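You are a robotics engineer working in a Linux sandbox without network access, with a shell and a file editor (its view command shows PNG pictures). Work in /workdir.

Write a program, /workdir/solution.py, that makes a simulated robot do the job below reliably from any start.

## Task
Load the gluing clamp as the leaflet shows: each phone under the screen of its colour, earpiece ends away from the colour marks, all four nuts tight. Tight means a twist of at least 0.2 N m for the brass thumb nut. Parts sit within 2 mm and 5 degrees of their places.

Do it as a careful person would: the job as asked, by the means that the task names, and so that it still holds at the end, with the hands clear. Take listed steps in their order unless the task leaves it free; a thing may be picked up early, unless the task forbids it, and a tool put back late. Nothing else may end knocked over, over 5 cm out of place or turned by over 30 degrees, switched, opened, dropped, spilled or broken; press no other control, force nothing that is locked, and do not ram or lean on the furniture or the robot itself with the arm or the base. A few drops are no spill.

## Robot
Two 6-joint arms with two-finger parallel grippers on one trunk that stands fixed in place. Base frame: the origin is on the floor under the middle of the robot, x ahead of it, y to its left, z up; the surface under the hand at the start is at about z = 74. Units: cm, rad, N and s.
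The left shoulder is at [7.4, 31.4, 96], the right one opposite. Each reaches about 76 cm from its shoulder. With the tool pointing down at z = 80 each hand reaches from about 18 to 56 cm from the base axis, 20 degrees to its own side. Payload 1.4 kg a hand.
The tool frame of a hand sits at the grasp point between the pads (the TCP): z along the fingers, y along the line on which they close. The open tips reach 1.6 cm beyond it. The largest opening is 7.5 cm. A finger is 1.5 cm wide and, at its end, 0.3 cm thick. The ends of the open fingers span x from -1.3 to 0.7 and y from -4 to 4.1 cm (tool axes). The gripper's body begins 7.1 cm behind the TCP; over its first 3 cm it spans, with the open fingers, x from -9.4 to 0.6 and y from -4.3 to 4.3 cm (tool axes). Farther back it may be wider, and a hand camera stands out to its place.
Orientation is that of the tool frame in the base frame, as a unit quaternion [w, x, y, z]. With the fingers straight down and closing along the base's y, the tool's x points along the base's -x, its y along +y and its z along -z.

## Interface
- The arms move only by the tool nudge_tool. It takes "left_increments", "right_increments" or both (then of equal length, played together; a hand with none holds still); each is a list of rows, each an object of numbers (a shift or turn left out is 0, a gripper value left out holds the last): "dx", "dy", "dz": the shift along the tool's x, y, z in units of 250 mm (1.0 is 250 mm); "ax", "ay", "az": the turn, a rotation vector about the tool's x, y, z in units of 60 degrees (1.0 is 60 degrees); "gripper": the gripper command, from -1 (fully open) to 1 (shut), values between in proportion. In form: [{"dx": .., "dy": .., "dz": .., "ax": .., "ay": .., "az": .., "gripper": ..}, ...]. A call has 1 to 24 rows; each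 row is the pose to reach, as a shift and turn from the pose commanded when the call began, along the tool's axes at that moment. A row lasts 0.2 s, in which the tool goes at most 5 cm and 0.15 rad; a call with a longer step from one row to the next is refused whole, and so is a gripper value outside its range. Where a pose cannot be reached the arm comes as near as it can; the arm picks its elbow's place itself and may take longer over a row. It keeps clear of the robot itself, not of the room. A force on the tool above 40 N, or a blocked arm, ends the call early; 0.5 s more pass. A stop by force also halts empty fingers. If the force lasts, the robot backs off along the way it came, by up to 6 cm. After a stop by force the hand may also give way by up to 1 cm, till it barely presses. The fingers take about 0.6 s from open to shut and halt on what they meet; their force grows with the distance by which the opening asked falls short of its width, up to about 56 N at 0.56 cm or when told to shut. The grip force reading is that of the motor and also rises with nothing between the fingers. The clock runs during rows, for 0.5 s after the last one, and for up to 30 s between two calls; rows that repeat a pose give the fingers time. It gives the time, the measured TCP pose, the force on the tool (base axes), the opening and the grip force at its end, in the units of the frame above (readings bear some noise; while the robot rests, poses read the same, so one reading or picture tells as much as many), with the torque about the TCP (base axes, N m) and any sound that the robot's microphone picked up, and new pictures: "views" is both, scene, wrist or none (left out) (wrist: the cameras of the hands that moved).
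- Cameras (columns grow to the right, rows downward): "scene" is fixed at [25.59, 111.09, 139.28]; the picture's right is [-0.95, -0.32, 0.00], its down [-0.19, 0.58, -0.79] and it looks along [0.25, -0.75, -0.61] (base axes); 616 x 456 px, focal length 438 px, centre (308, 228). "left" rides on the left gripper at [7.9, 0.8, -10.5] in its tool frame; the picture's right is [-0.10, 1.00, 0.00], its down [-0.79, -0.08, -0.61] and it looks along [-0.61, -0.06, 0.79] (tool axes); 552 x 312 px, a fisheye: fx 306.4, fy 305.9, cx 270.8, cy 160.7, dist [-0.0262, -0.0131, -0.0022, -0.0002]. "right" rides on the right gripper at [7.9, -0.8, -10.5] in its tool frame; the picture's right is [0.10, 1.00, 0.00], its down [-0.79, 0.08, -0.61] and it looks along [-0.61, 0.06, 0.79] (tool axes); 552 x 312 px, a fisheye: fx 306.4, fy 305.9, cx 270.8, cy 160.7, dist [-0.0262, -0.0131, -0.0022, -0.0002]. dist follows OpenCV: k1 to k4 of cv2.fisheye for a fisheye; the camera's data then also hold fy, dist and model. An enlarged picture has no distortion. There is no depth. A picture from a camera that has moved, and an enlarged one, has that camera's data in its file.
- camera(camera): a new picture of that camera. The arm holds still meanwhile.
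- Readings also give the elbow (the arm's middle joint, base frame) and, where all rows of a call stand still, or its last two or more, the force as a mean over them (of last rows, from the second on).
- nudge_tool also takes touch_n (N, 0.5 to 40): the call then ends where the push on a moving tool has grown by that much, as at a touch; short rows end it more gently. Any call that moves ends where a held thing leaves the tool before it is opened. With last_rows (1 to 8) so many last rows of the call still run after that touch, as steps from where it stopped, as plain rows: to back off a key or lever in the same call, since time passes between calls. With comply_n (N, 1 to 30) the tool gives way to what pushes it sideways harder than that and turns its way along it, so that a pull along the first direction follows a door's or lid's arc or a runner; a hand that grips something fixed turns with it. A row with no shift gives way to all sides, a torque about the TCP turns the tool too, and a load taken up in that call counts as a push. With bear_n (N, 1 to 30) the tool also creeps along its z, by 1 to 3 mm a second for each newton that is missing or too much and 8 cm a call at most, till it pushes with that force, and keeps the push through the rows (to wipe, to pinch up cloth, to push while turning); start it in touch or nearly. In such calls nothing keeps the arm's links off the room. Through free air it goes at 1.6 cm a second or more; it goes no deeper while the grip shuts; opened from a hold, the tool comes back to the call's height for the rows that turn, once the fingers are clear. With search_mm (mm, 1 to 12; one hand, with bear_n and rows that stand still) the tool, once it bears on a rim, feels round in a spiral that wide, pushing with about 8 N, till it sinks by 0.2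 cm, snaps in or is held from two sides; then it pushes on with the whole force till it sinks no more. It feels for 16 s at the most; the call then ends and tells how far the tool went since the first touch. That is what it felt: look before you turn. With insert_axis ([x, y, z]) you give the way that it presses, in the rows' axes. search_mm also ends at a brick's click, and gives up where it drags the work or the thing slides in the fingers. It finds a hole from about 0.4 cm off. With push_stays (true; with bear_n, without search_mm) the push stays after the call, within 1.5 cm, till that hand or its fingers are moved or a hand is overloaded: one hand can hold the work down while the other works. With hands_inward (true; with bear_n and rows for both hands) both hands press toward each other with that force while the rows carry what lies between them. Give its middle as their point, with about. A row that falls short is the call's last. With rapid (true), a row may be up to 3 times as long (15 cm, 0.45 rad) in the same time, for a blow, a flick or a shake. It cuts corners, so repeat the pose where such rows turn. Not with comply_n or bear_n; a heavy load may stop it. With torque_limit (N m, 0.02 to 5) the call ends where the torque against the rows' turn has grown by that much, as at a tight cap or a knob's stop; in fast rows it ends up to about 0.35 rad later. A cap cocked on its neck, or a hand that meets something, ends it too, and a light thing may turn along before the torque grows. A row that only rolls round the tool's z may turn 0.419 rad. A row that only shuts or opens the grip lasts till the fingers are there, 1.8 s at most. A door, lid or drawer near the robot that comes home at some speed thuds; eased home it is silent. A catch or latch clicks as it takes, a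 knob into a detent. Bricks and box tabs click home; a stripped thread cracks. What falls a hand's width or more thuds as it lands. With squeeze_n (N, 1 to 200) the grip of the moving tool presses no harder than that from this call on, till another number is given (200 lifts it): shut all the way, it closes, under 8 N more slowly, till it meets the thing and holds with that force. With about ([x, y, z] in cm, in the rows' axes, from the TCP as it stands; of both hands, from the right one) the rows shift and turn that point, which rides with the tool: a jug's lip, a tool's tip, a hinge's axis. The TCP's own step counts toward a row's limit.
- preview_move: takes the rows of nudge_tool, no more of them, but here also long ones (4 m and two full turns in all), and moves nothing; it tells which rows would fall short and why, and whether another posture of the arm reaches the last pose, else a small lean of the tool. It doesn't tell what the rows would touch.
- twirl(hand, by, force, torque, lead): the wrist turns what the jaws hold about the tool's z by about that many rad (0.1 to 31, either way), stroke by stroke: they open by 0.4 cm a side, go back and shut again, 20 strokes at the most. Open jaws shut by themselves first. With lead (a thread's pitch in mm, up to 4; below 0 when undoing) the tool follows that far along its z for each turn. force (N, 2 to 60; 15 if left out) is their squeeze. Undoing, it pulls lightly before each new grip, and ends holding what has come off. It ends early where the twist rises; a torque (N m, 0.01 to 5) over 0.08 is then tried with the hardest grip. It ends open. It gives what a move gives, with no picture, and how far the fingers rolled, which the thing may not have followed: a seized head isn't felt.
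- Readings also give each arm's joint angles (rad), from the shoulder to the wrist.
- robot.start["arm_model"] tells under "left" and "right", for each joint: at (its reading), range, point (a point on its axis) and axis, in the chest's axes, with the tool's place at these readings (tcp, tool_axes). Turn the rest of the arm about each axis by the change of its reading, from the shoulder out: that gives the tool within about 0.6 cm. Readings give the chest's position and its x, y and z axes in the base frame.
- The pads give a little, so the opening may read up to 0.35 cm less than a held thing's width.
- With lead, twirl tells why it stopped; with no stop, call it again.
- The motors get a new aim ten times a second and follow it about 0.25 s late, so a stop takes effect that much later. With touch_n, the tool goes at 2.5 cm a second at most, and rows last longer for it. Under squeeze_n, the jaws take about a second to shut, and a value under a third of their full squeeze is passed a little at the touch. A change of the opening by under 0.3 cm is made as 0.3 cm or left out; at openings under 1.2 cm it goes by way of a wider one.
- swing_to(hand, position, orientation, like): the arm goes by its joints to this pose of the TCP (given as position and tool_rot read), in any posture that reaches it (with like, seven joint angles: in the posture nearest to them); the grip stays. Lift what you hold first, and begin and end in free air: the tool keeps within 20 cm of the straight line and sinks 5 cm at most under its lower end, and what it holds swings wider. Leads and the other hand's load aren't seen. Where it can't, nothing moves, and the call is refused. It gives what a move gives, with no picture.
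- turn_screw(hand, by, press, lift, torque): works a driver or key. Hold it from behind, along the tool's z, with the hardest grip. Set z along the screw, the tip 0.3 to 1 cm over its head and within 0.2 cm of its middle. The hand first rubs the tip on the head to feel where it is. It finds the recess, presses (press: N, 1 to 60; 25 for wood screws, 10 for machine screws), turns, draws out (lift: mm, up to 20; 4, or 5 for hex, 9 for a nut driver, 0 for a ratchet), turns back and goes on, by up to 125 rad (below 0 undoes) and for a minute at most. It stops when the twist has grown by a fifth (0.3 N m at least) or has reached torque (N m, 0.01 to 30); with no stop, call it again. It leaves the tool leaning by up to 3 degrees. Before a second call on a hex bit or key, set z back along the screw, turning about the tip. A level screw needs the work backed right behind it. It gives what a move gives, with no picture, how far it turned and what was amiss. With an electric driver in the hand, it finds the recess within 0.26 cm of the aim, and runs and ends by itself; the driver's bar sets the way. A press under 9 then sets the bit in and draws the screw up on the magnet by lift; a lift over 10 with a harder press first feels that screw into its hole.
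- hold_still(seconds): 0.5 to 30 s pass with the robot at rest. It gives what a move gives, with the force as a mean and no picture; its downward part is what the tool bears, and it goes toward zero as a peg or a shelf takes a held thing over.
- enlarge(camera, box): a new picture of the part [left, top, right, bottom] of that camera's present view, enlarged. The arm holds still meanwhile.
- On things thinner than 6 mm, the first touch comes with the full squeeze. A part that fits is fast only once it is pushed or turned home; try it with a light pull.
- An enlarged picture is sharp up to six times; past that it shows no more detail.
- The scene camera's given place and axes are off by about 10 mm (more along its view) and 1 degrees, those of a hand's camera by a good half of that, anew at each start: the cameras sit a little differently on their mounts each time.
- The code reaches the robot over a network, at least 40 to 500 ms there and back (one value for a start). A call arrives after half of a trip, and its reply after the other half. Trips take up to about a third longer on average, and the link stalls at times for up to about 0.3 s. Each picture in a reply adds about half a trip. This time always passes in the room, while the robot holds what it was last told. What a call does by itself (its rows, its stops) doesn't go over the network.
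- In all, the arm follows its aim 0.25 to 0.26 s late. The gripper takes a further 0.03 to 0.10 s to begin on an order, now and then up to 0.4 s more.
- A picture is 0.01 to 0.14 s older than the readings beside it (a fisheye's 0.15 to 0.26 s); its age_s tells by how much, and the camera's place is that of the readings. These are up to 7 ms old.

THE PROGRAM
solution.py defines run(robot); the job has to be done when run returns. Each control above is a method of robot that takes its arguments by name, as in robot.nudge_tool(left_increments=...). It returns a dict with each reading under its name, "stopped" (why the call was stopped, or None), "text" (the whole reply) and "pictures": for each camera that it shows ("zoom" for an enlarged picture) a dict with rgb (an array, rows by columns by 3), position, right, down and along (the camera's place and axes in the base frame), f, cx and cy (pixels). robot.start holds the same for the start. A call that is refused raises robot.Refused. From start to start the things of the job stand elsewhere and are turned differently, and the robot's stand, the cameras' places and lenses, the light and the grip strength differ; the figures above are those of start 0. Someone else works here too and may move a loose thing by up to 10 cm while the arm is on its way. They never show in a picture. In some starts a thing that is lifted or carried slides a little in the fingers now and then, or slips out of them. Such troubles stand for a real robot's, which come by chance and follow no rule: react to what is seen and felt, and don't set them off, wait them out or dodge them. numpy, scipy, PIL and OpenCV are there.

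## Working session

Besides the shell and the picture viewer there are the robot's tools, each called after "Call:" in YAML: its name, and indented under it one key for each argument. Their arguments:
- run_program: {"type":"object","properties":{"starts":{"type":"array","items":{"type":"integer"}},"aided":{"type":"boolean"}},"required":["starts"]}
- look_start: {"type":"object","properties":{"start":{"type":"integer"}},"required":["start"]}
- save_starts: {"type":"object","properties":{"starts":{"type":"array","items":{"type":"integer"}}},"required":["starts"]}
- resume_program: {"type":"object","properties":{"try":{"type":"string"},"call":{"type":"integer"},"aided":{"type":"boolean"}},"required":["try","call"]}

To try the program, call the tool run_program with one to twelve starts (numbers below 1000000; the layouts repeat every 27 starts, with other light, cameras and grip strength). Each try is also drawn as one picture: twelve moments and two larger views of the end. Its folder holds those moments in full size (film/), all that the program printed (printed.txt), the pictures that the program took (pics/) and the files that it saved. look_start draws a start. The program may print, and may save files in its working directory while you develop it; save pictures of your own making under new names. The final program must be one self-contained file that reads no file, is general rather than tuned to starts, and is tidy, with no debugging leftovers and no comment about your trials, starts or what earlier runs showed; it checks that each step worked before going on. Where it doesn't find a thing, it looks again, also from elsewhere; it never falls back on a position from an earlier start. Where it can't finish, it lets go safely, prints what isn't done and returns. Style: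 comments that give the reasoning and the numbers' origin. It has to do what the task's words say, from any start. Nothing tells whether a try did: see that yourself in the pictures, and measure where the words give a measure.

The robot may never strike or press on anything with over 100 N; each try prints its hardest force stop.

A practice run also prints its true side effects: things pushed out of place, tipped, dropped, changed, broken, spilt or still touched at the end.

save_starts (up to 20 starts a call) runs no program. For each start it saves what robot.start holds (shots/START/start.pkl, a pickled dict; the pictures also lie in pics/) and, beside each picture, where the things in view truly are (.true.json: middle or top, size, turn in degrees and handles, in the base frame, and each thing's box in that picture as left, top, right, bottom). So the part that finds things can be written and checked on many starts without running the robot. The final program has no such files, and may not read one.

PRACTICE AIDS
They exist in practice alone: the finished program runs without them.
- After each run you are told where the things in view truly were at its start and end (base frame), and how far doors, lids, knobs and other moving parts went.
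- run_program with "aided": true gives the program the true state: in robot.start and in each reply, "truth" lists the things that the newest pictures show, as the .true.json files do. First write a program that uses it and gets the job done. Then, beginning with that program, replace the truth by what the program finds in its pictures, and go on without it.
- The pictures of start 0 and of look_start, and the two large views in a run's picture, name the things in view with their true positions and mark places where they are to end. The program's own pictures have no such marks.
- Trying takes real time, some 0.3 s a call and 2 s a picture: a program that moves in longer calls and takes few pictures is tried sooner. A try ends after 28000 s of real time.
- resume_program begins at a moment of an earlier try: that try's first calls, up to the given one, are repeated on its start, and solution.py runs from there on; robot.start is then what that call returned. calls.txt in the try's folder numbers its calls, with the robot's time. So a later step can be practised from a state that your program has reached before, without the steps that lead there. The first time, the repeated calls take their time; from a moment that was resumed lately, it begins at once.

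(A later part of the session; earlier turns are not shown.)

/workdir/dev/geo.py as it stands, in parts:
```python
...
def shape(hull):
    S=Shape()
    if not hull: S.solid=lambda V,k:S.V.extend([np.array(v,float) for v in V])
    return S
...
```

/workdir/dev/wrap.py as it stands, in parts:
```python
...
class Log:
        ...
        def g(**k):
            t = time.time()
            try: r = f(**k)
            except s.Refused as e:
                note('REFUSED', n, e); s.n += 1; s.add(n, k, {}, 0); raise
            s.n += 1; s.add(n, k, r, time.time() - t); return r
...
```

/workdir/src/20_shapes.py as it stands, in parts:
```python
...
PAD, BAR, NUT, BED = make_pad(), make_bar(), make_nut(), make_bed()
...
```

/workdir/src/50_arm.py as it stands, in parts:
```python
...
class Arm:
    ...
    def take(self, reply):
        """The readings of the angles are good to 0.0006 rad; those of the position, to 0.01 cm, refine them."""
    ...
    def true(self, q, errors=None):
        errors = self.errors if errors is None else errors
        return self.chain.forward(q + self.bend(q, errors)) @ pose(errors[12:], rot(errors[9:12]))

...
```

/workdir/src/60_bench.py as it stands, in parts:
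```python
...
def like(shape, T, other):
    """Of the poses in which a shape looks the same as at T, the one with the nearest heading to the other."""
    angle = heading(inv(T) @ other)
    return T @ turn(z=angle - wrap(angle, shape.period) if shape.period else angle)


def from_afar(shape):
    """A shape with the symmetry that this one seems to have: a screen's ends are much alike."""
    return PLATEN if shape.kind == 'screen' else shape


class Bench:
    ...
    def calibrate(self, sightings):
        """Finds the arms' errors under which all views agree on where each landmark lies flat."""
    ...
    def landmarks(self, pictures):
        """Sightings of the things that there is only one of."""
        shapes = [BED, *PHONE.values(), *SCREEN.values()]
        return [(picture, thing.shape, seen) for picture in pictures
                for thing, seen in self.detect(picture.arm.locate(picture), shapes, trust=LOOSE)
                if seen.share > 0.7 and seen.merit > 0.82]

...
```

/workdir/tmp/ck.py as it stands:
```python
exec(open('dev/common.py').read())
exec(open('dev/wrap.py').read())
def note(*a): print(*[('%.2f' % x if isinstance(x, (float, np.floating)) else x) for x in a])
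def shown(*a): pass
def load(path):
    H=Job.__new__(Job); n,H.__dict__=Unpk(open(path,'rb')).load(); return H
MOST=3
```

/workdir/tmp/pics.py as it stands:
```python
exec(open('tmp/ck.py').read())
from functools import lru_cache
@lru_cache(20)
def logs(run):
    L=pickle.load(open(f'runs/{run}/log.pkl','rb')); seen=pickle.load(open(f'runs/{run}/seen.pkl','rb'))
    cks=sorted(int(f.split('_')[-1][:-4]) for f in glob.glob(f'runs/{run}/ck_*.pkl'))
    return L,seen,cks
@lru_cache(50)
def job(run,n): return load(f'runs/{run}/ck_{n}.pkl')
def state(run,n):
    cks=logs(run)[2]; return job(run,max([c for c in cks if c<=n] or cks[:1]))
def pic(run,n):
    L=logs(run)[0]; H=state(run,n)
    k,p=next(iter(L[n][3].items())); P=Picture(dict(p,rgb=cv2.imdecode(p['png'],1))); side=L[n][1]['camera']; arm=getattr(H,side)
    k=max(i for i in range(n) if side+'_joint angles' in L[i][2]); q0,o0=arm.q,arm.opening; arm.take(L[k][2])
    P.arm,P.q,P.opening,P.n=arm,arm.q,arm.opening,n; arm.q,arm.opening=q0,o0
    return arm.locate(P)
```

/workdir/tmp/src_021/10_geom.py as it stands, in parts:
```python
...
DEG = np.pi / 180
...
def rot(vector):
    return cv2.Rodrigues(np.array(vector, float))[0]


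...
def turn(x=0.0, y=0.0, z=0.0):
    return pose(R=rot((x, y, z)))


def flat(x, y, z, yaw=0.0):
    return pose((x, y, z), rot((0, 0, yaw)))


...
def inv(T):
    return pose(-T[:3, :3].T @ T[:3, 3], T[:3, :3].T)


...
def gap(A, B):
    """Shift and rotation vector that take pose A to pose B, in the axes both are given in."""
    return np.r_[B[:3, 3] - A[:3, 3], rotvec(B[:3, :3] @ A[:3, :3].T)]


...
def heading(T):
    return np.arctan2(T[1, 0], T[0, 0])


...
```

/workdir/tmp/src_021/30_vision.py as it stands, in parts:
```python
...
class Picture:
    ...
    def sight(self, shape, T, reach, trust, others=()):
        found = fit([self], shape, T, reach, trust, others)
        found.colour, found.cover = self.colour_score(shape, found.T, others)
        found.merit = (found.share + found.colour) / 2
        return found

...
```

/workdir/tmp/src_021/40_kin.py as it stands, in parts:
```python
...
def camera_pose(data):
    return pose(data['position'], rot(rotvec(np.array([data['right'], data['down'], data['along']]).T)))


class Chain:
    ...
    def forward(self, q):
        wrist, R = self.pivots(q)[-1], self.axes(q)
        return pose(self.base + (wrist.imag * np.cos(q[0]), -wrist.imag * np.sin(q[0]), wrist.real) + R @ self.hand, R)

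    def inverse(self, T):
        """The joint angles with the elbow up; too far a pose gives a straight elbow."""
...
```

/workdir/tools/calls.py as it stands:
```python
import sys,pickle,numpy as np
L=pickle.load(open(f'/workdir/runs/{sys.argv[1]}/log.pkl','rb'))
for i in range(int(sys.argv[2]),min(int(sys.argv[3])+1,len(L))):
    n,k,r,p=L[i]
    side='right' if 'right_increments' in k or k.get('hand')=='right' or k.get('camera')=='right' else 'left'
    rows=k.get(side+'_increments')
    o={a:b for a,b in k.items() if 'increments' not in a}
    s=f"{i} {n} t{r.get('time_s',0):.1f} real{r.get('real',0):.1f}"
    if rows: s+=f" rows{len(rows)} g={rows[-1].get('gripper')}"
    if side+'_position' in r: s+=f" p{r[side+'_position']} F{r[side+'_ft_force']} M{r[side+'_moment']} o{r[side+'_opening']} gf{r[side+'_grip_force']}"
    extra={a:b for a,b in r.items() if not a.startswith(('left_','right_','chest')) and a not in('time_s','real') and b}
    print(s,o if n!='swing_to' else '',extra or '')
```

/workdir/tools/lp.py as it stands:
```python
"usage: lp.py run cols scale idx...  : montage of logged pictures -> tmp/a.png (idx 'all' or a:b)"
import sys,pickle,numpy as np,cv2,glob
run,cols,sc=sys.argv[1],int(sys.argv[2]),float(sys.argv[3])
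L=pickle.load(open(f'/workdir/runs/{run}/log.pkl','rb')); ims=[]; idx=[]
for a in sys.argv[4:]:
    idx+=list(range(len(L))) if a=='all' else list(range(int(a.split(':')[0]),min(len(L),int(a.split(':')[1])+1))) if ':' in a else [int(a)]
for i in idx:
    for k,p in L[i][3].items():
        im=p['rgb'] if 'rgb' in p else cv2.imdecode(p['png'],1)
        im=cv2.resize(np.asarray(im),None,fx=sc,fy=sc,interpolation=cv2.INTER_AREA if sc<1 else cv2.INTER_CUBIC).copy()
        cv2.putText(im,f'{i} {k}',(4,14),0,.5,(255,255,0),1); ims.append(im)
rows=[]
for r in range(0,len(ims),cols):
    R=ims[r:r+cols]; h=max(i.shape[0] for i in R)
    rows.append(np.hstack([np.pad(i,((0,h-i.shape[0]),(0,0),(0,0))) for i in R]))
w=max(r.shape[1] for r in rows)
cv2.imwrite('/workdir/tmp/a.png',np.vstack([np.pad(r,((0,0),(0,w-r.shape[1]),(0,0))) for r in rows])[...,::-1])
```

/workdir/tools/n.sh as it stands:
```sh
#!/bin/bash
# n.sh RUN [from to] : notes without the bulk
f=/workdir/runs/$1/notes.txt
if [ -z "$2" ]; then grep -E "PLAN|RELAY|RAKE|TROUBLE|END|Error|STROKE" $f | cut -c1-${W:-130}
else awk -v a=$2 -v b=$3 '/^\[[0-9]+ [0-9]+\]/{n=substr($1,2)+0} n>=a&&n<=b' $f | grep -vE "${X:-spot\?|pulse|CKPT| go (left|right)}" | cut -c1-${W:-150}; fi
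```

```bash
cd /workdir && cat > tmp/t2.py <<'EOF'
exec(open('tmp/pics.py').read())
import copy
def sightings(run):
    L,seen,cks=logs(run); J=load(f'runs/{run}/ck_{cks[0]}.pkl')
    last=int([l for l in open(f'runs/{run}/notes.txt') if 'calibrated' in l][0].split()[0][1:])
    S=[]
    for a in J.arms: a.errors=np.zeros(15)
    for i in range(last+1):
        if L[i][0]=='camera':
            p=pic(run,i); p.arm=getattr(J,p.arm.side); S+=J.landmarks([p])
    return J,S
if __name__=='__main__':
  for run in sys.argv[1:]:
    J,S=sightings(run)
    marks=J.calibrate(S)
    for p,sh,s in S:
        T=p.arm.true(p.q)@inv(p.arm.chain.forward(p.q))@s.T
        print(p.n,p.arm.side,sh.name,'%.2f %.2f'%(s.share,s.cover),gap(marks[sh],like(from_afar(sh),T,marks[sh]))*[1,1,1,57,57,57],np.sqrt(np.diag(s.spread))[:3],p.q/DEG)
    print({k.name:v[:2,3] for k,v in marks.items()})
EOF
timeout 280 python3 tmp/t2.py 022_start9 | cut -c1-200
```

```text
calibrated 73.90 
 [ 1.96 -0.11 -1.57 -3.35 -2.79  1.34  0.47 -0.08  0.01  0.10 -0.09 -0.08] [ 0.20  0.09 -0.05] 
 [ 2.12 -1.95  2.20 -0.56 -2.66  1.90  0.79  0.20  0.24 -0.14 -0.39 -0.08] [ 0.34  0.01 -0.27] 
 [7.17 1.69 1.59 1.55 2.32 1.81 1.40 1.18 2.00 0.90 1.07 1.07 0.70 1.34 1.83 6.60 1.05 1.73 1.36 2.07 1.38 1.06 6.14 1.61 1.19 1.30 2.21 1.59 7.39 1.28 1.62 1.40 1.95]
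11 right white screen 1.00 0.77 [ -2.27 -18.75   1.32  -1.59  -0.97  -0.98] [0.23 0.33 0.43] [  0.31   6.06 108.99  72.68  90.19   0.20]
13 right gold screen 0.99 1.00 [ 0.00  0.08 -0.41 -0.34 -0.59 -0.07] [0.14 0.06 0.27] [-35.31  16.24  96.77  74.41  92.75 -20.19]
13 right blue screen 0.96 0.67 [-0.03  0.15 -0.38 -0.89 -0.52 -0.18] [0.56 0.42 1.02] [-35.31  16.24  96.77  74.41  92.75 -20.19]
15 right gold screen 1.00 0.56 [ 0.13 -0.12 -0.18 -0.43  0.18 -0.31] [0.08 0.02 0.14] [-32.49  40.07  64.21  75.92  90.09 -22.34]
15 right white screen 1.00 1.00 [ 0.20 -0.06 -0.28 -1.11 -0.07 -0.89] [0.05 0.15 0.20] [-32.49  40.07  64.21  75.92  90.09 -22.34]
15 right blue screen 0.97 0.86 [ 0.15 -0.12 -0.15  0.64  0.09 -0.14] [0.03 0.07 0.17] [-32.49  40.07  64.21  75.92  90.09 -22.34]
17 right blue screen 1.00 0.87 [-0.04  0.11  0.12 -0.08  0.24  0.16] [0.03 0.01 0.06] [-37.33  37.02  83.32  60.10  90.26 -52.49]
17 right gold screen 1.00 0.98 [ 0.07  0.05 -0.10 -0.52 -0.84  0.33] [0.03 0.02 0.09] [-37.33  37.02  83.32  60.10  90.26 -52.49]
17 right white screen 0.85 1.00 [ 0.02  0.24 -0.07 -1.02 -1.16 -0.81] [0.04 0.06 0.11] [-37.33  37.02  83.32  60.10  90.26 -52.49]
19 right gold screen 0.86 1.00 [ 0.14  0.02 -0.09  0.75 -0.43  0.02] [0.08 0.02 0.07] [-47.67   4.28 127.62  25.92  78.56 -25.72]
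21 right blue screen 0.92 0.99 [-0.01 -0.07  0.04 -0.12  0.35 -0.20] [0.02 0.04 0.07] [-39.62  41.97  78.22  59.60  90.29   0.38]
21 right gold screen 0.98 0.72 [ 0.03 -0.04 -0.14  0.09 -0.11 -0.15] [0.03 0.02 0.07] [-39.62  41.97  78.22  59.60  90.29   0.38]
21 right white screen 0.95 0.77 [ 0.02 -0.02  0.04 -0.25  0.16 -0.58] [0.04 0.15 0.13] [-39.62  41.97  78.22  59.60  90.29   0.38]
23 right gold screen 0.98 0.96 [-0.00  0.09  0.06  0.17  1.28  0.33] [0.02 0.02 0.05] [-41.72  37.85  81.63  60.72  90.05  53.09]
23 right blue screen 0.82 0.91 [-0.04  0.08  0.16 -0.52  1.12  0.60] [0.02 0.05 0.07] [-41.72  37.85  81.63  60.72  90.05  53.09]
27 left white phone 0.91 1.00 [-1.19 -9.33  0.98 -0.44 -1.92 -0.77] [0.16 0.05 0.31] [-34.68   9.52 104.99  72.80  92.57 -19.42]
29 left gold phone 0.99 0.75 [ 0.06 -0.08 -0.35  0.50 -0.66  0.34] [0.08 0.02 0.22] [-37.90  37.14  66.30  76.31  90.23 -17.93]
29 left white phone 0.97 0.95 [ 0.12  0.13 -0.62 -0.52 -1.67 -0.23] [0.05 0.05 0.23] [-37.90  37.14  66.30  76.31  90.23 -17.93]
29 left blue phone 0.96 0.99 [ 0.06  0.14 -0.34 -0.84 -0.74 -0.29] [0.04 0.10 0.19] [-37.90  37.14  66.30  76.31  90.23 -17.93]
31 left bed 0.87 0.91 [-0.02 -0.19  0.11 -0.27  0.05 -0.18] [0.01 0.01 0.02] [-1.68 34.82 72.42 72.16 89.79 13.22]
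33 left white screen 1.00 1.00 [-0.03 -0.08 -0.22  1.49 -0.86  0.90] [0.18 0.28 0.44] [ -0.17   6.42 108.63  72.57  90.01  -0.17]
33 left gold phone 0.84 1.00 [ 0.20  0.28 -0.31 -0.30 -0.67 -0.84] [0.14 0.22 0.31] [ -0.17   6.42 108.63  72.57  90.01  -0.17]
33 left white screen 1.00 1.00 [-2.33 -5.53  3.41 -0.09 -1.19  1.42] [0.16 0.37 0.41] [ -0.17   6.42 108.63  72.57  90.01  -0.17]
35 left white screen 1.00 1.00 [ 0.07 -0.16 -0.37 -0.85 -1.27  0.54] [0.16 0.03 0.30] [35.13 15.61 97.42 73.90 87.39 20.23]
35 left blue screen 0.92 0.91 [-0.33  0.06  0.62 -1.52  1.44  0.26] [0.53 0.31 1.07] [35.13 15.61 97.42 73.90 87.39 20.23]
37 left white screen 1.00 0.58 [ 0.06  0.11 -0.16 -2.58 -1.28  0.50] [0.14 0.02 0.23] [32.64 39.44 65.27 75.44 89.78 22.67]
37 left blue screen 0.91 0.66 [ 0.22  0.05 -0.02 -2.38 -0.85  1.01] [0.05 0.05 0.23] [32.64 39.44 65.27 75.44 89.78 22.67]
37 left bed 0.82 0.85 [-0.12 -0.01  0.18 -0.07 -0.12  0.16] [0.05 0.05 0.06] [32.64 39.44 65.27 75.44 89.78 22.67]
37 left white screen 1.00 1.00 [ -1.12 -16.97   1.75   0.85  -1.37   1.34] [0.05 0.12 0.23] [32.64 39.44 65.27 75.44 89.78 22.67]
39 left bed 0.96 0.88 [ 0.10  0.06  0.03 -0.16  0.00  0.02] [0.01 0.01 0.02] [  0.71  52.92  56.11  70.67  90.19 -53.13]
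39 left white screen 1.00 1.00 [ 0.00 -0.21 -0.16  1.60  0.31  0.09] [0.09 0.30 0.21] [  0.71  52.92  56.11  70.67  90.19 -53.13]
43 left bed 0.98 0.58 [-0.01 -0.11 -0.02 -0.07  0.15 -0.12] [0.01 0.01 0.01] [-2.36 57.12 52.82 70.41 89.77 -0.78]
45 left bed 0.86 0.68 [-0.05  0.21 -0.02  0.08 -0.10  0.10] [0.01 0.01 0.02] [-4.58 48.11 65.20 66.99 90.12 51.89]
{'white screen': array([38.40,  6.86]), 'gold screen': array([ 37.36, -11.23]), 'blue screen': array([37.88, -2.19]), 'white phone': array([40.50, 58.27]), 'gold phone': array([40.17, 49.27]), 'blue p
```

```bash
cd /workdir && cat > tmp/t3.py <<'EOF'
exec(open('tmp/t2.py').read().split("if __name__")[0])
_n=note
def note(*a): pass
TRUE={0:(51.7,30),1:(46.7,15),3:(51.7,20),6:(56.7,15),7:(51.7,20),9:(51.7,30),12:(61.7,15),13:(56.7,25)}
for s in sys.argv[1:]:
    run='022_start'+s
    L,seen,cks=logs(run); J=load(f'runs/{run}/ck_{cks[0]}.pkl')
    last=int([l for l in open(f'runs/{run}/notes.txt') if 'calibrated' in l][0].split()[0][1:])
    print(s,'bed err',J.bed.T[:2,3]-TRUE[int(s)],heading(J.bed.T)/DEG,end=' ')
    P=[]
    for i in range(last+1):
        if L[i][0]=='camera':
            p=pic(run,i); p.arm=getattr(J,p.arm.side); P.append(p)
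    S=J.landmarks(P); marks=J.calibrate(S)
    print('second',marks[BED][:2,3]-TRUE[int(s)],[p.n for p,sh,_ in S if sh is BED],last,J.left.errors[:6]/DEG,flush=True)
EOF
(timeout 500 python3 tmp/t3.py 9 0 1 3 & timeout 500 python3 tmp/t3.py 6 7 12 13; wait) | cut -c1-220;  python3 tools/lp.py 022_start9 4 0.6 39:45 82 264 472
```

```text
6 bed err [-0.04 -1.12] -1.1580548803968873 second [-0.02 -1.12] [31, 37, 39, 41, 43, 45] 45 [ 1.65 -0.18 -0.44 -0.85  0.94  1.88]
9 bed err [ 2.10 -2.41] -2.2297839740017538 second [ 2.06 -2.54] [27, 29, 31, 33, 37, 39, 41, 43, 45] 45 [ 1.96 -0.25 -1.47 -3.64 -2.80  1.35]
0 bed err [-1.24  0.73] 0.5115880827809742 second [-1.28  0.77] [29, 31, 37, 39, 41, 45] 45 [ 0.50 -0.26  0.89  1.60  1.93 -3.93]
7 bed err [ 0.53 -1.09] -1.0508260523759494 second [ 0.53 -0.99] [13, 26, 30, 32, 36, 38, 40, 42, 44] 44 [ 0.29 -0.28 -0.28 -1.68 -3.31 -3.88]
1 bed err [ 1.22 -1.83] -2.681705805204067 second [ 1.21 -1.85] [15, 35, 37, 39, 41, 43, 45] 45 [ 2.91  0.02 -0.67 -4.28  0.54 -0.35]
12 bed err [-0.86 -0.52] -0.2592226525082127 second [-0.90 -0.75] [30, 36, 38, 40, 42, 44] 44 [ 0.29 -0.45  0.06  1.54 -0.94  0.79]
3 bed err [0.03 1.18] 1.5809785572822057 second [0.03 1.10] [17, 27, 31, 37, 39, 41, 43, 45] 45 [-1.52 -0.11 -0.41  0.50 -0.75 -2.51]
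13 bed err [-0.25  0.72] 0.9533583677089683 second [-0.20  0.47] [31, 37, 39, 41, 43, 45] 45 [-0.32  0.11 -0.07  0.19  0.46  1.24]
```

View /workdir/tmp/a.png

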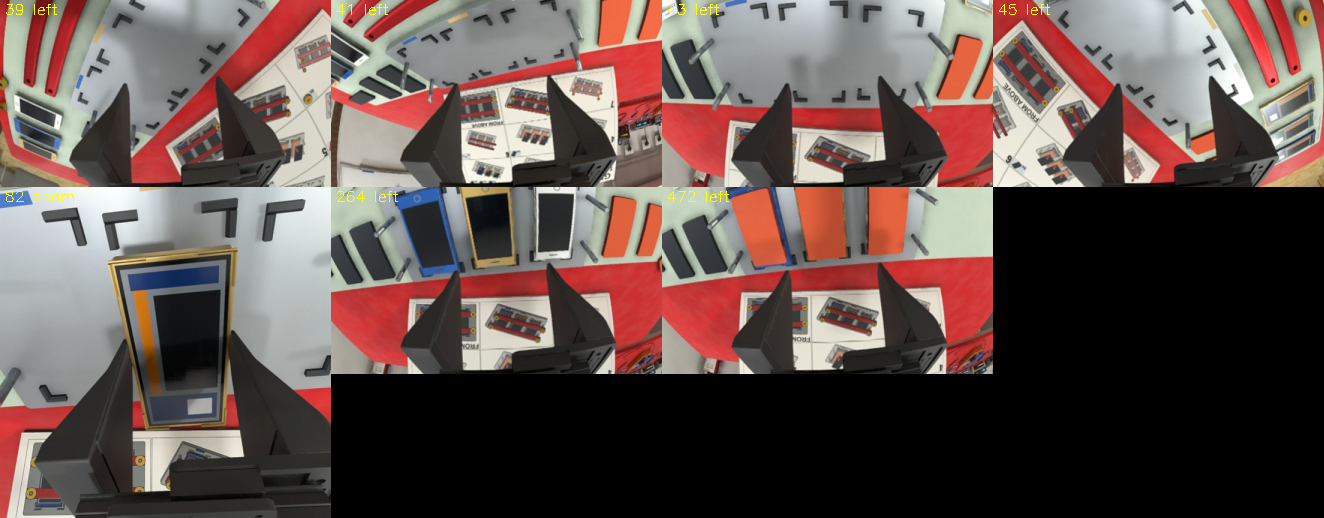

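```bash
cd /workdir && cat > tmp/t1.py <<'EOF'
exec(open('tmp/pics.py').read())
for n in (43,109,163,264,472,544,558):
    L=logs('022_start9')[0]
    while L[n][0]!='camera': n-=1
    J=state('022_start9',n); p=pic('022_start9',n); others=[(t.shape.solids[0], t.T) for t in J.things]
    res=[]
    for a in np.arange(-.12,.13,.02):
      for b in (-.02,0,.02):
        G=p.T@turn(a,b,0)@inv(p.T)@J.bed.T
        s=p.sight(BED,G,0.5,(2.0,2,0.08,0.05),others); res.append((s.share,s.count,gap(J.bed.T,s.T)*[1,1,1,57,57,57]))
    print(n,p.q/DEG,'read vs pic',gap(p.arm.chain.forward(p.q)@p.arm.given_mount,camera_pose(next(iter(L[n][3].values()))))*[1,1,1,57,57,57],next(iter(L[n][3].values())).get('age_s'),'\n   ',*max(res,key=lambda r:r[0]))
EOF
python3 tmp/t1.py; python3 tools/calls.py 022_start9 541 545 | cut -c1-200; X=zzz tools/n.sh 022_start9 541 544 | head
```

```text
43 [-2.36 57.12 52.82 70.41 89.77 -0.78] read vs pic [ 0.03 -0.03 -0.05  0.01  0.01 -0.02] 0.199 
    0.9757575757575757 644 [-0.02 -0.12 -0.01 -0.07  0.22 -0.12]
109 [-41.81  44.03  84.51  50.80  87.94 -43.39] read vs pic [ 0.04 -0.04 -0.02 -0.02 -0.05  0.01] 0.172 
    0.8034557235421166 372 [ 0.05  0.31  0.01 -0.12 -0.03 -0.07]
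163 [ 0.04 60.50 37.42 83.08 92.73 -2.14] read vs pic [ 0.04  0.01  0.01 -0.06 -0.03 -0.01] 0.181 
    0.9406130268199234 491 [-0.00 -0.00 -0.00  0.05 -0.05  0.01]
264 [ 0.13 61.72 36.91 83.69 93.01 -2.31] read vs pic [-0.01 -0.02 -0.02  0.02  0.13  0.04] 0.194 
    0.9156908665105387 391 [-1.29  0.10 -0.68 -0.00  1.94  0.09]
472 [ 0.20 63.20 34.60 86.13 92.76 -2.20] read vs pic [ 0.03 -0.03 -0.04  0.00  0.07  0.03] 0.179 
    0.9342857142857143 327 [-3.03  0.26 -1.64  0.08  4.74 -0.09]
544 [-0.11 60.37 36.59 83.69 92.68 -2.02] read vs pic [ 0.05  0.00  0.00 -0.04 -0.01  0.08] 0.188 
    0.9717514124293786 344 [-1.58 -0.18 -0.79  0.12  2.31 -0.48]
558 [-0.17 61.84 34.83 85.07 92.63 -2.30] read vs pic [ 0.02 -0.02 -0.03 -0.04  0.07  0.04] 0.177 
    0.9671641791044776 324 [-2.17 -0.23 -1.12 -0.06  3.28 -0.48]
541 nudge_tool t1003.6 real1.1 rows5 g=None p[52.19, -14.4, 85.97] F[-5.2, -2.2, -0.7] M[-0.01, -0.04, 0.0] o7.49 gf0.1 {} {"right joints allow a turn about the tool's z of": [2.443, -1.745]}
542 nudge_tool t1008.0 real2.7 rows19 g=None p[27.9, -46.05, 95.06] F[0.5, -0.1, -2.3] M[0.02, -0.04, -0.05] o7.49 gf0.0 {} {"right joints allow a turn about the tool's z of": [2.094, -2.094]}
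543 nudge_tool t1011.9 real2.4 rows16 g=-1.0 p[51.34, 31.03, 88.1] F[-0.1, 0.7, 1.8] M[0.0, -0.02, 0.04] o7.44 gf0.1 {} {"left joints allow a turn about the tool's z of": [2.094, -2.094]}
544 camera t0.0 real0.6 {'camera': 'left'} 
545 nudge_tool t1016.7 real2.6 rows16 g=None p[22.92, 46.11, 94.26] F[1.6, -0.6, -0.5] M[-0.01, -0.02, 0.07] o7.44 gf0.0 {} {"left joints allow a turn about the tool's z of": [2.094, -2.094]}
[541 1004] go right [-0.33  1.08  0.65  1.31  1.65  0.31] miss [ 0.04 -0.08  0.52 -0.53 -0.19 -0.11] [ 0.04 -0.07 -0.16]
[541 1004] CKPT 541 3
[542 1008] go right [ 0.66  0.17  1.76  1.21  1.61 -0.04] miss [ 0.04  0.08 -0.13  0.21 -0.24  0.15] [-0.09 -0.06  0.03]
[543 1012] go left [ 0.00  1.08  0.66  1.47  1.62 -0.04] miss [-0.26 -1.50 -1.40 -0.82 -0.22  0.16] [1.10 0.10 1.62]
[544 1012]   bed 0.31 122 [-0.90  0.24 -0.09  0.00  0.01 -0.00] [0.02 0.04 0.06]
[544 1012] CKPT 544 3
[544 1012] direct cost inf
[544 1012] RELAY right platen [ 53.84 -15.09  74.94] to [37.97 -2.13 76.23] 27.77 hold [-1.40  0.00  1.00] 8.00
```

```bash
cd /workdir && cat > tmp/t4.py <<'EOF'
exec(open('tmp/pics.py').read())
TRUE={0:(51.7,30),1:(46.7,15),3:(51.7,20),6:(56.7,15),7:(51.7,20),9:(51.7,30),12:(61.7,15),13:(56.7,25)}
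np.set_printoptions(precision=1)
for s in TRUE:
    run='022_start%d'%s; L,seen,cks=logs(run); J=job(run,cks[0]); arm=J.left; B=flat(*TRUE[s],75.8); D=[]
    for n,name,T,share,_,_ in seen:
        if name!='bed' or share<.7 or L[n][1]['camera']!='left': continue
        k=max(i for i in range(n) if 'left_joint angles' in L[i][2]); arm.take(L[k][2])
        tool=B@inv(T)@inv(arm.mount); qt=arm.chain.inverse(tool)
        if abs(arm.q[3])>2 : continue
        D.append(np.r_[n,arm.q/DEG,(qt-arm.q)/DEG,(qt-arm.q)[1:4].sum()/DEG,((arm.chain.inverse(arm.T)-qt)[1:4].sum())/DEG])
    D=np.array(D); print('start',s,'limit',arm.chain.high/DEG,'median true-read',np.median(D[:,7:13],0))
    out=''
    for a,b in ((0,50),(50,60),(60,70),(70,75),(75,78),(78,80),(80,82),(82,84),(84,86),(86,90)):
        m=(D[:,4]>=a)&(D[:,4]<b)
        if m.any(): out+=' %d-%d:%.1f(%d)'%(a,b,np.median(D[m,13]),m.sum())
    print('   pitch err by wrist reading',out)
EOF
timeout 500 python3 tmp/t4.py
```

```text
start 0 limit [173.0 118.0 175.0  88.0 178.0 118.0] median true-read [ 1.2  2.3 -3.9  4.5  1.8 -3.7]
   pitch err by wrist reading  0-50:2.9(53) 50-60:2.8(40) 60-70:2.7(21) 75-78:2.9(1)
start 1 limit [173.0 118.0 175.0  88.0 178.0 118.0] median true-read [ 1.1 -4.7  8.0 -7.5  1.0  0.6]
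   pitch err by wrist reading  0-50:-4.0(32) 50-60:-4.3(32) 60-70:-4.2(52) 70-75:-4.4(11)
start 3 limit [173.0 118.0 175.0  88.0 178.0 118.0] median true-read [-0.1 -0.2  0.4  0.3 -0.7 -2.7]
   pitch err by wrist reading  0-50:0.5(23) 50-60:0.4(19) 60-70:0.3(19) 70-75:0.3(8)
start 6 limit [173.0 118.0 175.0  88.0 178.0 118.0] median true-read [ 0.3 -2.0  3.8 -2.5  0.8  1.8]
   pitch err by wrist reading  0-50:-0.7(48) 50-60:-0.7(23) 60-70:-0.7(43) 70-75:-1.0(3) 75-78:-0.9(3)
start 7 limit [173.0 118.0 175.0  88.0 178.0 118.0] median true-read [-0.6 -2.6  4.7 -3.6 -2.7 -4.2]
   pitch err by wrist reading  0-50:-1.4(33) 50-60:-1.4(57) 60-70:-1.6(41) 70-75:-1.4(5) 78-80:-1.7(1) 80-82:-1.7(7)
start 9 limit [173.0 118.0 175.0  88.0 178.0 118.0] median true-read [-1.2 -5.0  8.8 -8.1 -2.9  0.6]
   pitch err by wrist reading  0-50:-4.4(34) 50-60:-4.6(19) 70-75:-4.6(6) 82-84:-5.0(2) 84-86:-4.7(1)
start 12 limit [173.0 118.0 175.0  88.0 178.0 118.0] median true-read [-0.5  1.5 -2.3  3.0 -0.7  0.4]
   pitch err by wrist reading  0-50:2.2(86) 50-60:2.1(12) 60-70:2.0(10) 70-75:2.3(4) 75-78:2.3(2)
start 13 limit [173.0 118.0 175.0  88.0 178.0 118.0] median true-read [ 0.3  0.4 -0.5  1.2  0.7  1.0]
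   pitch err by wrist reading  0-50:1.1(41) 50-60:1.0(40) 60-70:1.1(11) 70-75:1.2(1) 80-82:0.6(5)
```

```bash
cd /workdir && cat > tmp/t5.py <<'EOF'
exec(open('tmp/pics.py').read())
TRUE={0:(51.7,30),1:(46.7,15),3:(51.7,20),6:(56.7,15),7:(51.7,20),9:(51.7,30),12:(61.7,15),13:(56.7,25)}
np.set_printoptions(precision=1,linewidth=250)
ALL={}
for s in TRUE:
    run='022_start%d'%s; L,seen,cks=logs(run); J=job(run,cks[0]); arm=J.left; B=flat(*TRUE[s],75.8); D=[]
    bar=[int(l.split()[0][1:]) for l in open(f'runs/{run}/notes.txt') if 'PLAN bar' in l]+[1e9]
    for n,name,T,share,_,_ in seen:
        if name!='bed' or share<.75 or L[n][1]['camera']!='left' or (n>bar[0] and s in(6,12,13)): continue
        k=max(i for i in range(n) if 'left_joint angles' in L[i][2]); arm.take(L[k][2])
        D.append((n,arm.q.copy(),B@inv(T)@inv(arm.mount),arm.T))
    ALL[s]=D
pickle.dump(ALL,open('tmp/bedposes.pkl','wb'))
for s in (0,1,7,9,12):
    print('start',s); last=[]
    ch=job('022_start%d'%s,logs('022_start%d'%s)[2][0]).left.chain
    for n,q,tool,model in ALL[s]:
        if any(abs(q-l).max()<.22 for l in last): continue
        last.append(q); g=gap(ch.forward(q),tool); R=rot((0,0,q[0]))
        print('  ',n,q/DEG,'tilt %.0f'%(180-q[1:4].sum()/DEG),'pos',R@g[:3],'rot',R@g[3:]/DEG,' model-true',R@(model-tool)[:3,3])
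EOF
timeout 500 python3 tmp/t5.py
```

```text
start 0
   73 [-0.8 55.9 63.4 57.7 88.3  4.5] tilt 3 pos [-0.3 -0.0  0.1] rot [ 1.8  2.5 -4.9]  model-true [-1.3  0.6 -0.3]
   110 [10.0 41.9 88.5 31.8 91.1 14.4] tilt 18 pos [-0.4  0.3 -0.2] rot [ 2.8  3.0 -4.2]  model-true [-1.4  0.2 -0.2]
   161 [-11.7  47.5  78.2  42.7  86.4  -6.7] tilt 12 pos [-0.5 -0.4 -0.1] rot [ 2.5  2.5 -4.6]  model-true [-1.1  1.1 -0.2]
   241 [ 9.5 43.4 79.1 46.2 89.5 14.6] tilt 11 pos [-0.5  0.0 -0.3] rot [ 2.7  3.1 -4.8]  model-true [-1.2  0.5 -0.1]
   675 [ -4.4  52.5  57.3  67.3 104.9  90.6] tilt 3 pos [-0.4 -0.7 -0.1] rot [ 1.3  3.5 -4.6]  model-true [-1.2  0.5 -0.3]
   718 [-16.2  51.1  59.1  51.8  88.3   4.2] tilt 18 pos [-0.7 -0.6 -0.2] rot [ 2.6  2.4 -4.5]  model-true [-0.8  1.1 -0.4]
   787 [14.5 49.8 61.7 49.9 88.8  4.3] tilt 19 pos [-0.4  0.1 -0.2] rot [ 3.3  3.2 -4.4]  model-true [-1.2  0.4 -0.4]
   861 [16.9 49.0 63.2 63.8 88.2  3.9] tilt 4 pos [-0.2  0.6  0.1] rot [ 1.9  2.9 -4.8]  model-true [-1.3 -0.0 -0.3]
start 1
   63 [17.7 56.8 62.1 65.7 89.2 18.0] tilt -5 pos [-0.1 -0.8 -0.3] rot [ 0.9 -4.5 -0.6]  model-true [ 1.6 -1.3 -0.2]
   100 [ 8.1 43.9 85.6 47.8 89.8  8.0] tilt 3 pos [-0.2 -0.5  0.1] rot [ 1.0 -4.4 -0.4]  model-true [ 1.8 -1.4 -0.3]
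   135 [29.3 50.1 75.4 45.7 96.8 29.0] tilt 9 pos [ 0.1 -1.1  0.1] rot [ 1.0 -4.0 -0.5]  model-true [ 1.6 -1.2 -0.1]
   152 [19.5 46.9 63.8 72.9 89.5  0.1] tilt -4 pos [-0.1 -0.8 -0.2] rot [ 0.9 -4.4 -0.6]  model-true [ 1.7 -1.1 -0.2]
   416 [  9.3  30.1 106.6  25.2  93.6   9.2] tilt 18 pos [-0.2 -0.5  0.5] rot [ 1.1 -4.2 -0.3]  model-true [ 1.9 -1.4 -0.2]
   559 [ 23.8  37.0  85.0  56.7  75.0 -64.9] tilt 1 pos [ 0.2 -0.6  0.1] rot [ 1.1 -4.7 -0.4]  model-true [ 1.7 -1.1 -0.2]
   603 [ 20.7  55.1  52.3  72.1  74.6 -68.3] tilt 0 pos [ 0.0 -0.5  0.0] rot [ 1.1 -4.6 -0.5]  model-true [ 1.8 -1.5 -0.2]
   659 [ 1.6 50.9 59.6 67.7 89.3  0.1] tilt 2 pos [-0.3 -0.3 -0.0] rot [ 0.6 -3.9 -0.6]  model-true [ 2.0 -1.7 -0.2]
   752 [30.6 51.9 59.7 50.0 87.8  0.3] tilt 18 pos [ 0.0 -0.8  0.3] rot [ 0.9 -3.8 -0.3]  model-true [ 1.5 -1.7 -0.1]
start 7
   65 [12.2 65.2 47.0 69.9 92.8 15.7] tilt -2 pos [-0.3 -0.1  0.0] rot [-2.8 -1.7 -3.4]  model-true [ 0.7 -0.9 -0.1]
   93 [ 2.9 51.6 71.5 51.9 92.9  6.5] tilt 5 pos [-0.4  0.0  0.2] rot [-2.2 -1.6 -3.8]  model-true [ 0.8 -0.9 -0.2]
   181 [23.1 53.2 69.4 45.1 98.4 25.7] tilt 12 pos [-0.5  0.1  0.1] rot [-1.5 -0.9 -3.9]  model-true [ 0.8 -1.1 -0.1]
   495 [ 3.0 36.9 95.6 26.9 93.6  6.4] tilt 21 pos [-0.5  0.0  0.3] rot [-0.9 -1.4 -4.3]  model-true [ 1.0 -0.9 -0.2]
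   637 [ 17.3  41.5  77.6  58.7  78.2 -69.0] tilt 2 pos [ 0.2 -0.0  0.1] rot [-2.1 -2.5 -3.7]  model-true [ 0.9 -0.9 -0.1]
   719 [ 15.4  62.1  39.7  74.8  77.7 -71.0] tilt 3 pos [0.1 0.0 0.1] rot [-2.0 -2.9 -3.6]  model-true [ 0.9 -1.1 -0.1]
   808 [26.1 57.6 48.9 52.6 93.6  4.0] tilt 21 pos [-0.4  0.3  0.1] rot [-0.8 -0.9 -4.1]  model-true [ 0.9 -1.2 -0.1]
   852 [-3.3 52.6 64.6 65.6 93.4  3.9] tilt -3 pos [-0.2  0.2  0.1] rot [-3.1 -1.7 -3.4]  model-true [ 0.7 -1.0 -0.2]
   873 [29.6 57.2 48.8 67.5 93.3  3.7] tilt 6 pos [-0.3 -0.2 -0.0] rot [-2.4 -1.1 -4.2]  model-true [ 0.8 -0.7 -0.1]
   1020 [ 30.2  61.3  40.9  64.6 117.6  62.6] tilt 13 pos [-0.5 -0.3 -0.4] rot [-1.6  0.7 -4.0]  model-true [ 0.8 -1.0  0.2]
start 9
   82 [ 1.2 66.9 41.6 74.3 92.8 -0.6] tilt -3 pos [-0.5 -0.0 -0.1] rot [-2.6 -4.8  1.6]  model-true [ 2.2 -2.3 -0.0]
   123 [ -8.3  57.0  61.9  58.7  91.8 -10.6] tilt 2 pos [-0.3  0.3  0.1] rot [-2.7 -4.6  1.5]  model-true [ 2.2 -2.5 -0.1]
   147 [11.1 48.9 77.1 43.5 94.9  9.4] tilt 11 pos [-0.4 -0.2  0.3] rot [-3.1 -4.6  1.1]  model-true [ 2.4 -2.2  0.0]
   206 [10.7 55.8 62.2 58.7 94.0  9.0] tilt 3 pos [-0.4 -0.2  0.1] rot [-2.9 -4.6  1.7]  model-true [ 2.3 -2.2  0.0]
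   281 [ -9.0  47.7  76.7  44.8  90.2 -10.8] tilt 11 pos [-0.3  0.3  0.4] rot [-2.8 -4.5  1.1]  model-true [ 2.2 -2.6 -0.1]
   307 [ 1.0 38.1 95.0 28.3 92.7 -0.6] tilt 19 pos [-0.3 -0.0  0.6] rot [-2.9 -4.6  0.6]  model-true [ 2.4 -2.2  0.0]
   452 [ 13.2  29.5 113.3   7.6  99.3   9.2] tilt 30 pos [-0.5 -0.3  0.8] rot [-3.0 -4.6  0.0]  model-true [ 2.6 -2.0  0.1]
start 12
   67 [16.5 65.1 46.7 44.8 97.1 14.4] tilt 23 pos [-0.5  0.2 -0.5] rot [-0.7  2.1  0.7]  model-true [-0.7 -0.6 -0.2]
   171 [ 26.4  60.0  53.7  31.2 104.7  21.8] tilt 35 pos [-0.6  0.6 -0.8] rot [-0.7  2.3  0.3]  model-true [-0.5 -1.1 -0.2]
   173 [16.2 55.3 47.8 56.8 91.0 -0.9] tilt 20 pos [-0.6  0.2 -0.6] rot [-0.7  2.2  0.7]  model-true [-0.5 -0.6 -0.0]
   539 [ 27.9  54.1  68.0  24.5 105.3  22.7] tilt 33 pos [-0.5  0.3 -0.8] rot [-0.7  2.1  0.3]  model-true [-0.6 -0.8 -0.1]
   605 [ 8.3 54.0 64.7 35.7 94.4  6.3] tilt 26 pos [-0.5  0.1 -0.4] rot [-0.7  2.0  0.6]  model-true [-0.7 -0.5 -0.2]
```

```bash
cd /workdir && W=120 tools/n.sh 022_start12 | tail -9; X="spot\?|pulse|CKPT| go (left|right)|hop|  bed|  held|  spot" W=130 tools/n.sh 022_start12 770 880 | head -70
```

```text
[1409 2636] RAKE left bar [48.91 10.15 75.21] 91.18 by [-0.80  0.00 -0.00  0.02 -0.20 -5.90] from [-11.50  -2.68  -0.80]
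[1422 2673] RAKE left bar [48.35 10.46 75.27] 89.43 by [-0.65 -0.25  0.01  0.04 -0.25 -5.65] from [-13.30  -2.68  -0.80]
[1434 2706] RAKE left bar [48.15 10.36 75.03] 88.62 by [-0.67  0.32 -0.02  0.07 -0.13 -5.60] from [-13.30  -2.68  -0.80]
[1448 2744] RAKE left bar [47.84 10.36 74.95] 87.28 by [-0.79 -0.27 -0.00  0.04 -0.13 -5.86] from [-11.50  -2.68  -0.80]
[1462 2783] RAKE left bar [47.78 10.35 74.83] 86.44 by [-0.80  0.07  0.00 -0.02 -0.03 -5.91] from [-11.50  -2.69  -0.80]
[1474 2816] TROUBLE no hold is found for the bar
[1486 2839] RAKE left bar [46.99 10.11 75.34] 83.41 by [-0.76  0.45 -0.11  0.67 -0.30 -5.73] from [-11.50  -2.68  -0.80]
[1498 2872] TROUBLE no hold is found for the bar
[1498 2872] END real 3590 cpu 406
[771 1329] miss [-0.17  0.48  1.81  0.53  0.96 -0.04]
[778 1341] miss [ 0.42 -0.12  1.57 -0.35 -1.81  0.15]
[780 1343] miss [ 0.34 -0.17  1.67 -0.26 -1.97  0.13]
[787 1356] miss [ 0.26 -0.23  1.20 -0.51 -1.38 -0.10]
[788 1358] lower 2.10 4.36 [-0.09  0.00 -1.49  0.01  0.02  0.00] [-4.7, 0.2, 2.1]
[789 1363] wiggle 0.60 [-0.23 -0.04 -1.43 -0.18  0.94 -0.08]
[790 1363] miss [-0.09 -0.30 -1.69  0.14  0.80  0.01]
[791 1365] drag 0.00 [ 0.08 -0.63  1.10  0.75  0.02  0.26] [-0.05 -0.14  0.00 -0.39 -1.39 -0.18] [7.5, -1.1, 0.8]
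[792 1366] drag 0.05 [ 0.13 -0.57  0.78  2.59  0.07  0.51] [-0.14 -0.16 -0.00 -0.53 -1.78 -0.20] [4.1, -1.7, -1.2]
[793 1368] drag 0.13 [ 0.27 -0.76  1.03  3.88  0.13  0.77] [-0.23 -0.07  0.01 -0.47 -1.51 -0.12] [7.2, -1.8, -2.6]
[794 1369] drag 0.23 [ 0.34 -1.28  1.92  4.71  0.20  1.06] [-0.31 -0.15  0.01 -0.44 -1.39 -0.23] [8.6, -1.8, -2.4]
[795 1370] drag 0.31 [ 0.37 -1.50  2.19  6.21  0.22  1.30] [-0.34 -0.20  0.01 -0.50 -1.73 -0.21] [11.8, -1.9, -1.3]
[796 1371] drag 0.34 [ 0.39 -1.69  2.40  7.70  0.24  1.54] [-0.40 -0.20  0.00 -0.49 -1.70 -0.22] [12.8, -2.9, -3.3]
[797 1373] drag 0.39 [ 0.43 -1.65  2.13  9.53  0.23  1.80] [-0.47 -0.15 -0.01 -0.47 -1.80 -0.21] [7.2, -1.9, -5.3]
[798 1374] drag 0.47 [ 0.48 -1.79  2.26 11.16  0.24  2.07] [-0.48 -0.18  0.03 -0.51 -1.83 -0.22] [13.4, -3.9, -5.5]
[799 1375] drag 0.48 [ 0.48 -1.92  2.42 12.69  0.19  2.36] [-0.52 -0.19  0.03 -0.43 -1.78 -0.28] [12.1, -2.6, -5.7]
[800 1376] drag 0.52 [ 0.48 -1.97  2.41 14.41  0.08  2.68] [-0.53 -0.19  0.05 -0.40 -1.95 -0.31] [16.4, -4.5, -5.2]
[801 1378] drag 0.53 [ 0.49 -1.81  2.02 16.40 -0.00  3.00] [-0.56 -0.18  0.05 -0.45 -2.03 -0.30] [18.5, -4.9, -5.6]
[802 1379] drag 0.56 [ 0.49 -1.67  1.67 18.29 -0.11  3.34] [-0.62 -0.17  0.05 -0.40 -1.96 -0.31] [11.1, -3.7, -7.7]
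[803 1380] drag 0.62 [ 0.51 -1.76  1.82 19.81 -0.15  3.66] [-0.65 -0.17  0.07 -0.44 -1.82 -0.29] [15.8, -4.5, -7.0]
[804 1382] drag 0.65 [ 0.54 -1.89  2.13 21.14 -0.18  4.04] [-0.69 -0.18  0.11 -0.43 -1.78 -0.34] [16.1, -4.2, -7.6]
[805 1383] drag 0.69 [ 0.57 -2.15  2.73 22.28 -0.21  4.42] [-0.70 -0.18  0.13 -0.42 -1.74 -0.35] [19.5, -4.9, -7.4]
[806 1384] drag 0.70 [ 0.56 -1.96  3.05 23.18 -0.31  4.80] [-0.84 -0.15  0.40 -0.32 -1.68 -0.36] [17.3, -4.1, -7.9]
[807 1386] drag 0.84 [ 0.56 -1.21  2.67 22.71 -0.30  5.28] [-1.80  0.07  0.51  0.05 -0.11 -0.49] [19.0, -3.8, -6.6]
[808 1387] drag 1.80 [ 0.75 -0.94  3.61 20.85 -0.34  5.16] [-2.79  0.28  0.67  0.24  0.72  0.34] [17.6, -3.5, -4.2]
[809 1388] drag 2.79 [ 0.98 -0.71  4.40 20.97 -0.86  5.30] [-2.90  0.22  0.62  0.17 -1.42  0.21] [20.8, -3.7, -4.3]
[810 1389] drag 2.90 [ 1.13  0.13  3.88 22.51 -1.57  5.39] [-2.95  0.18  0.58  0.12 -2.22  0.22] [19.3, -4.8, -1.9]
[811 1391] drag 2.95 [ 1.30  0.81  3.56 23.86 -2.19  5.48] [-3.01  0.18  0.53  0.09 -2.04  0.23] [16.4, -0.7, -3.8]
[812 1392] TROUBLE the left arm stopped: stopped in row 3 (left hand): the arm was blocked; the commanded pose is now the measured
[814 1395] carry at 90.05
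[818 1405] lower 1.34 3.62 [-0.46  0.12 -1.18  0.01  0.02 -0.00] [-3.8, 0.0, 2.4]
[821 1407] set down [-0.04  0.28  0.10  0.02 -0.09  0.20]
[826 1417] INSPECT platen 0.78 0.81 0.94 83 [-0.02 -0.03 -0.00  0.00  0.01 -0.05]
[826 1417] INSPECT platen 0.68 0.59 0.87 73 [ 0.01 -0.09 -0.00  0.01 -0.00  0.07]
[826 1417] INSPECT platen 0.80 0.53 0.99 99 [-0.02 -0.01 -0.00  0.00  0.00 -0.21]
[826 1417] direct cost 0.88
[826 1417] PLAN bar [44.14 14.59 75.06] to [-3.60  0.00  3.52] hold [-2.65  0.00  0.87] 16.00 roll 1.59
[833 1431] lower 2.45 5.23 [-1.03  0.41 -2.44  0.03  0.05 -0.00] [-2.6, 1.6, 2.3]
[834 1431] before grip 164.00 [-0.09 -0.44 -0.10  0.01  0.01 -0.00]
[836 1433] gripped 2.13 52.10 [-0.02 -0.46 -0.02  0.00  0.00 -0.00]
[838 1435] carry at 83.96
[842 1448] miss [ 0.01  0.59  1.46 -0.85  0.64  0.26]
[851 1463] miss [ 0.42  0.20  1.57 -0.03 -1.70 -0.02]
[858 1472] miss [ 0.38 -0.00  1.63 -0.92 -1.44 -0.09]
[860 1475] miss [ 0.36 -0.06  1.65 -1.30 -1.40 -0.09]
[861 1478] lower 2.55 5.08 [-0.50  0.08 -1.95  0.01  0.04  0.00] [-7.2, 2.5, 1.7]
[862 1483] wiggle 0.60 [ 0.08 -0.01  0.04  0.02  0.18  0.02]
[863 1483] miss [-0.12  0.12 -0.15 -0.99  0.68  0.06]
[864 1486] lower 0.90 3.14 [-0.04 -0.02 -0.02  0.00  0.00  0.00] [-2.4, 1.1, 4.7]
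[865 1491] wiggle 0.90 [ 0.17 -0.03 -0.01  0.01 -0.07 -0.06]
[866 1491] miss [ 0.00  0.02 -0.12 -1.14  0.46 -0.16]
[868 1494] miss [-0.42 -0.22  0.24 -1.04  1.58 -0.18]
[872 1501] miss [ 0.25 -0.02  1.20  0.59 -1.47  0.17]
```

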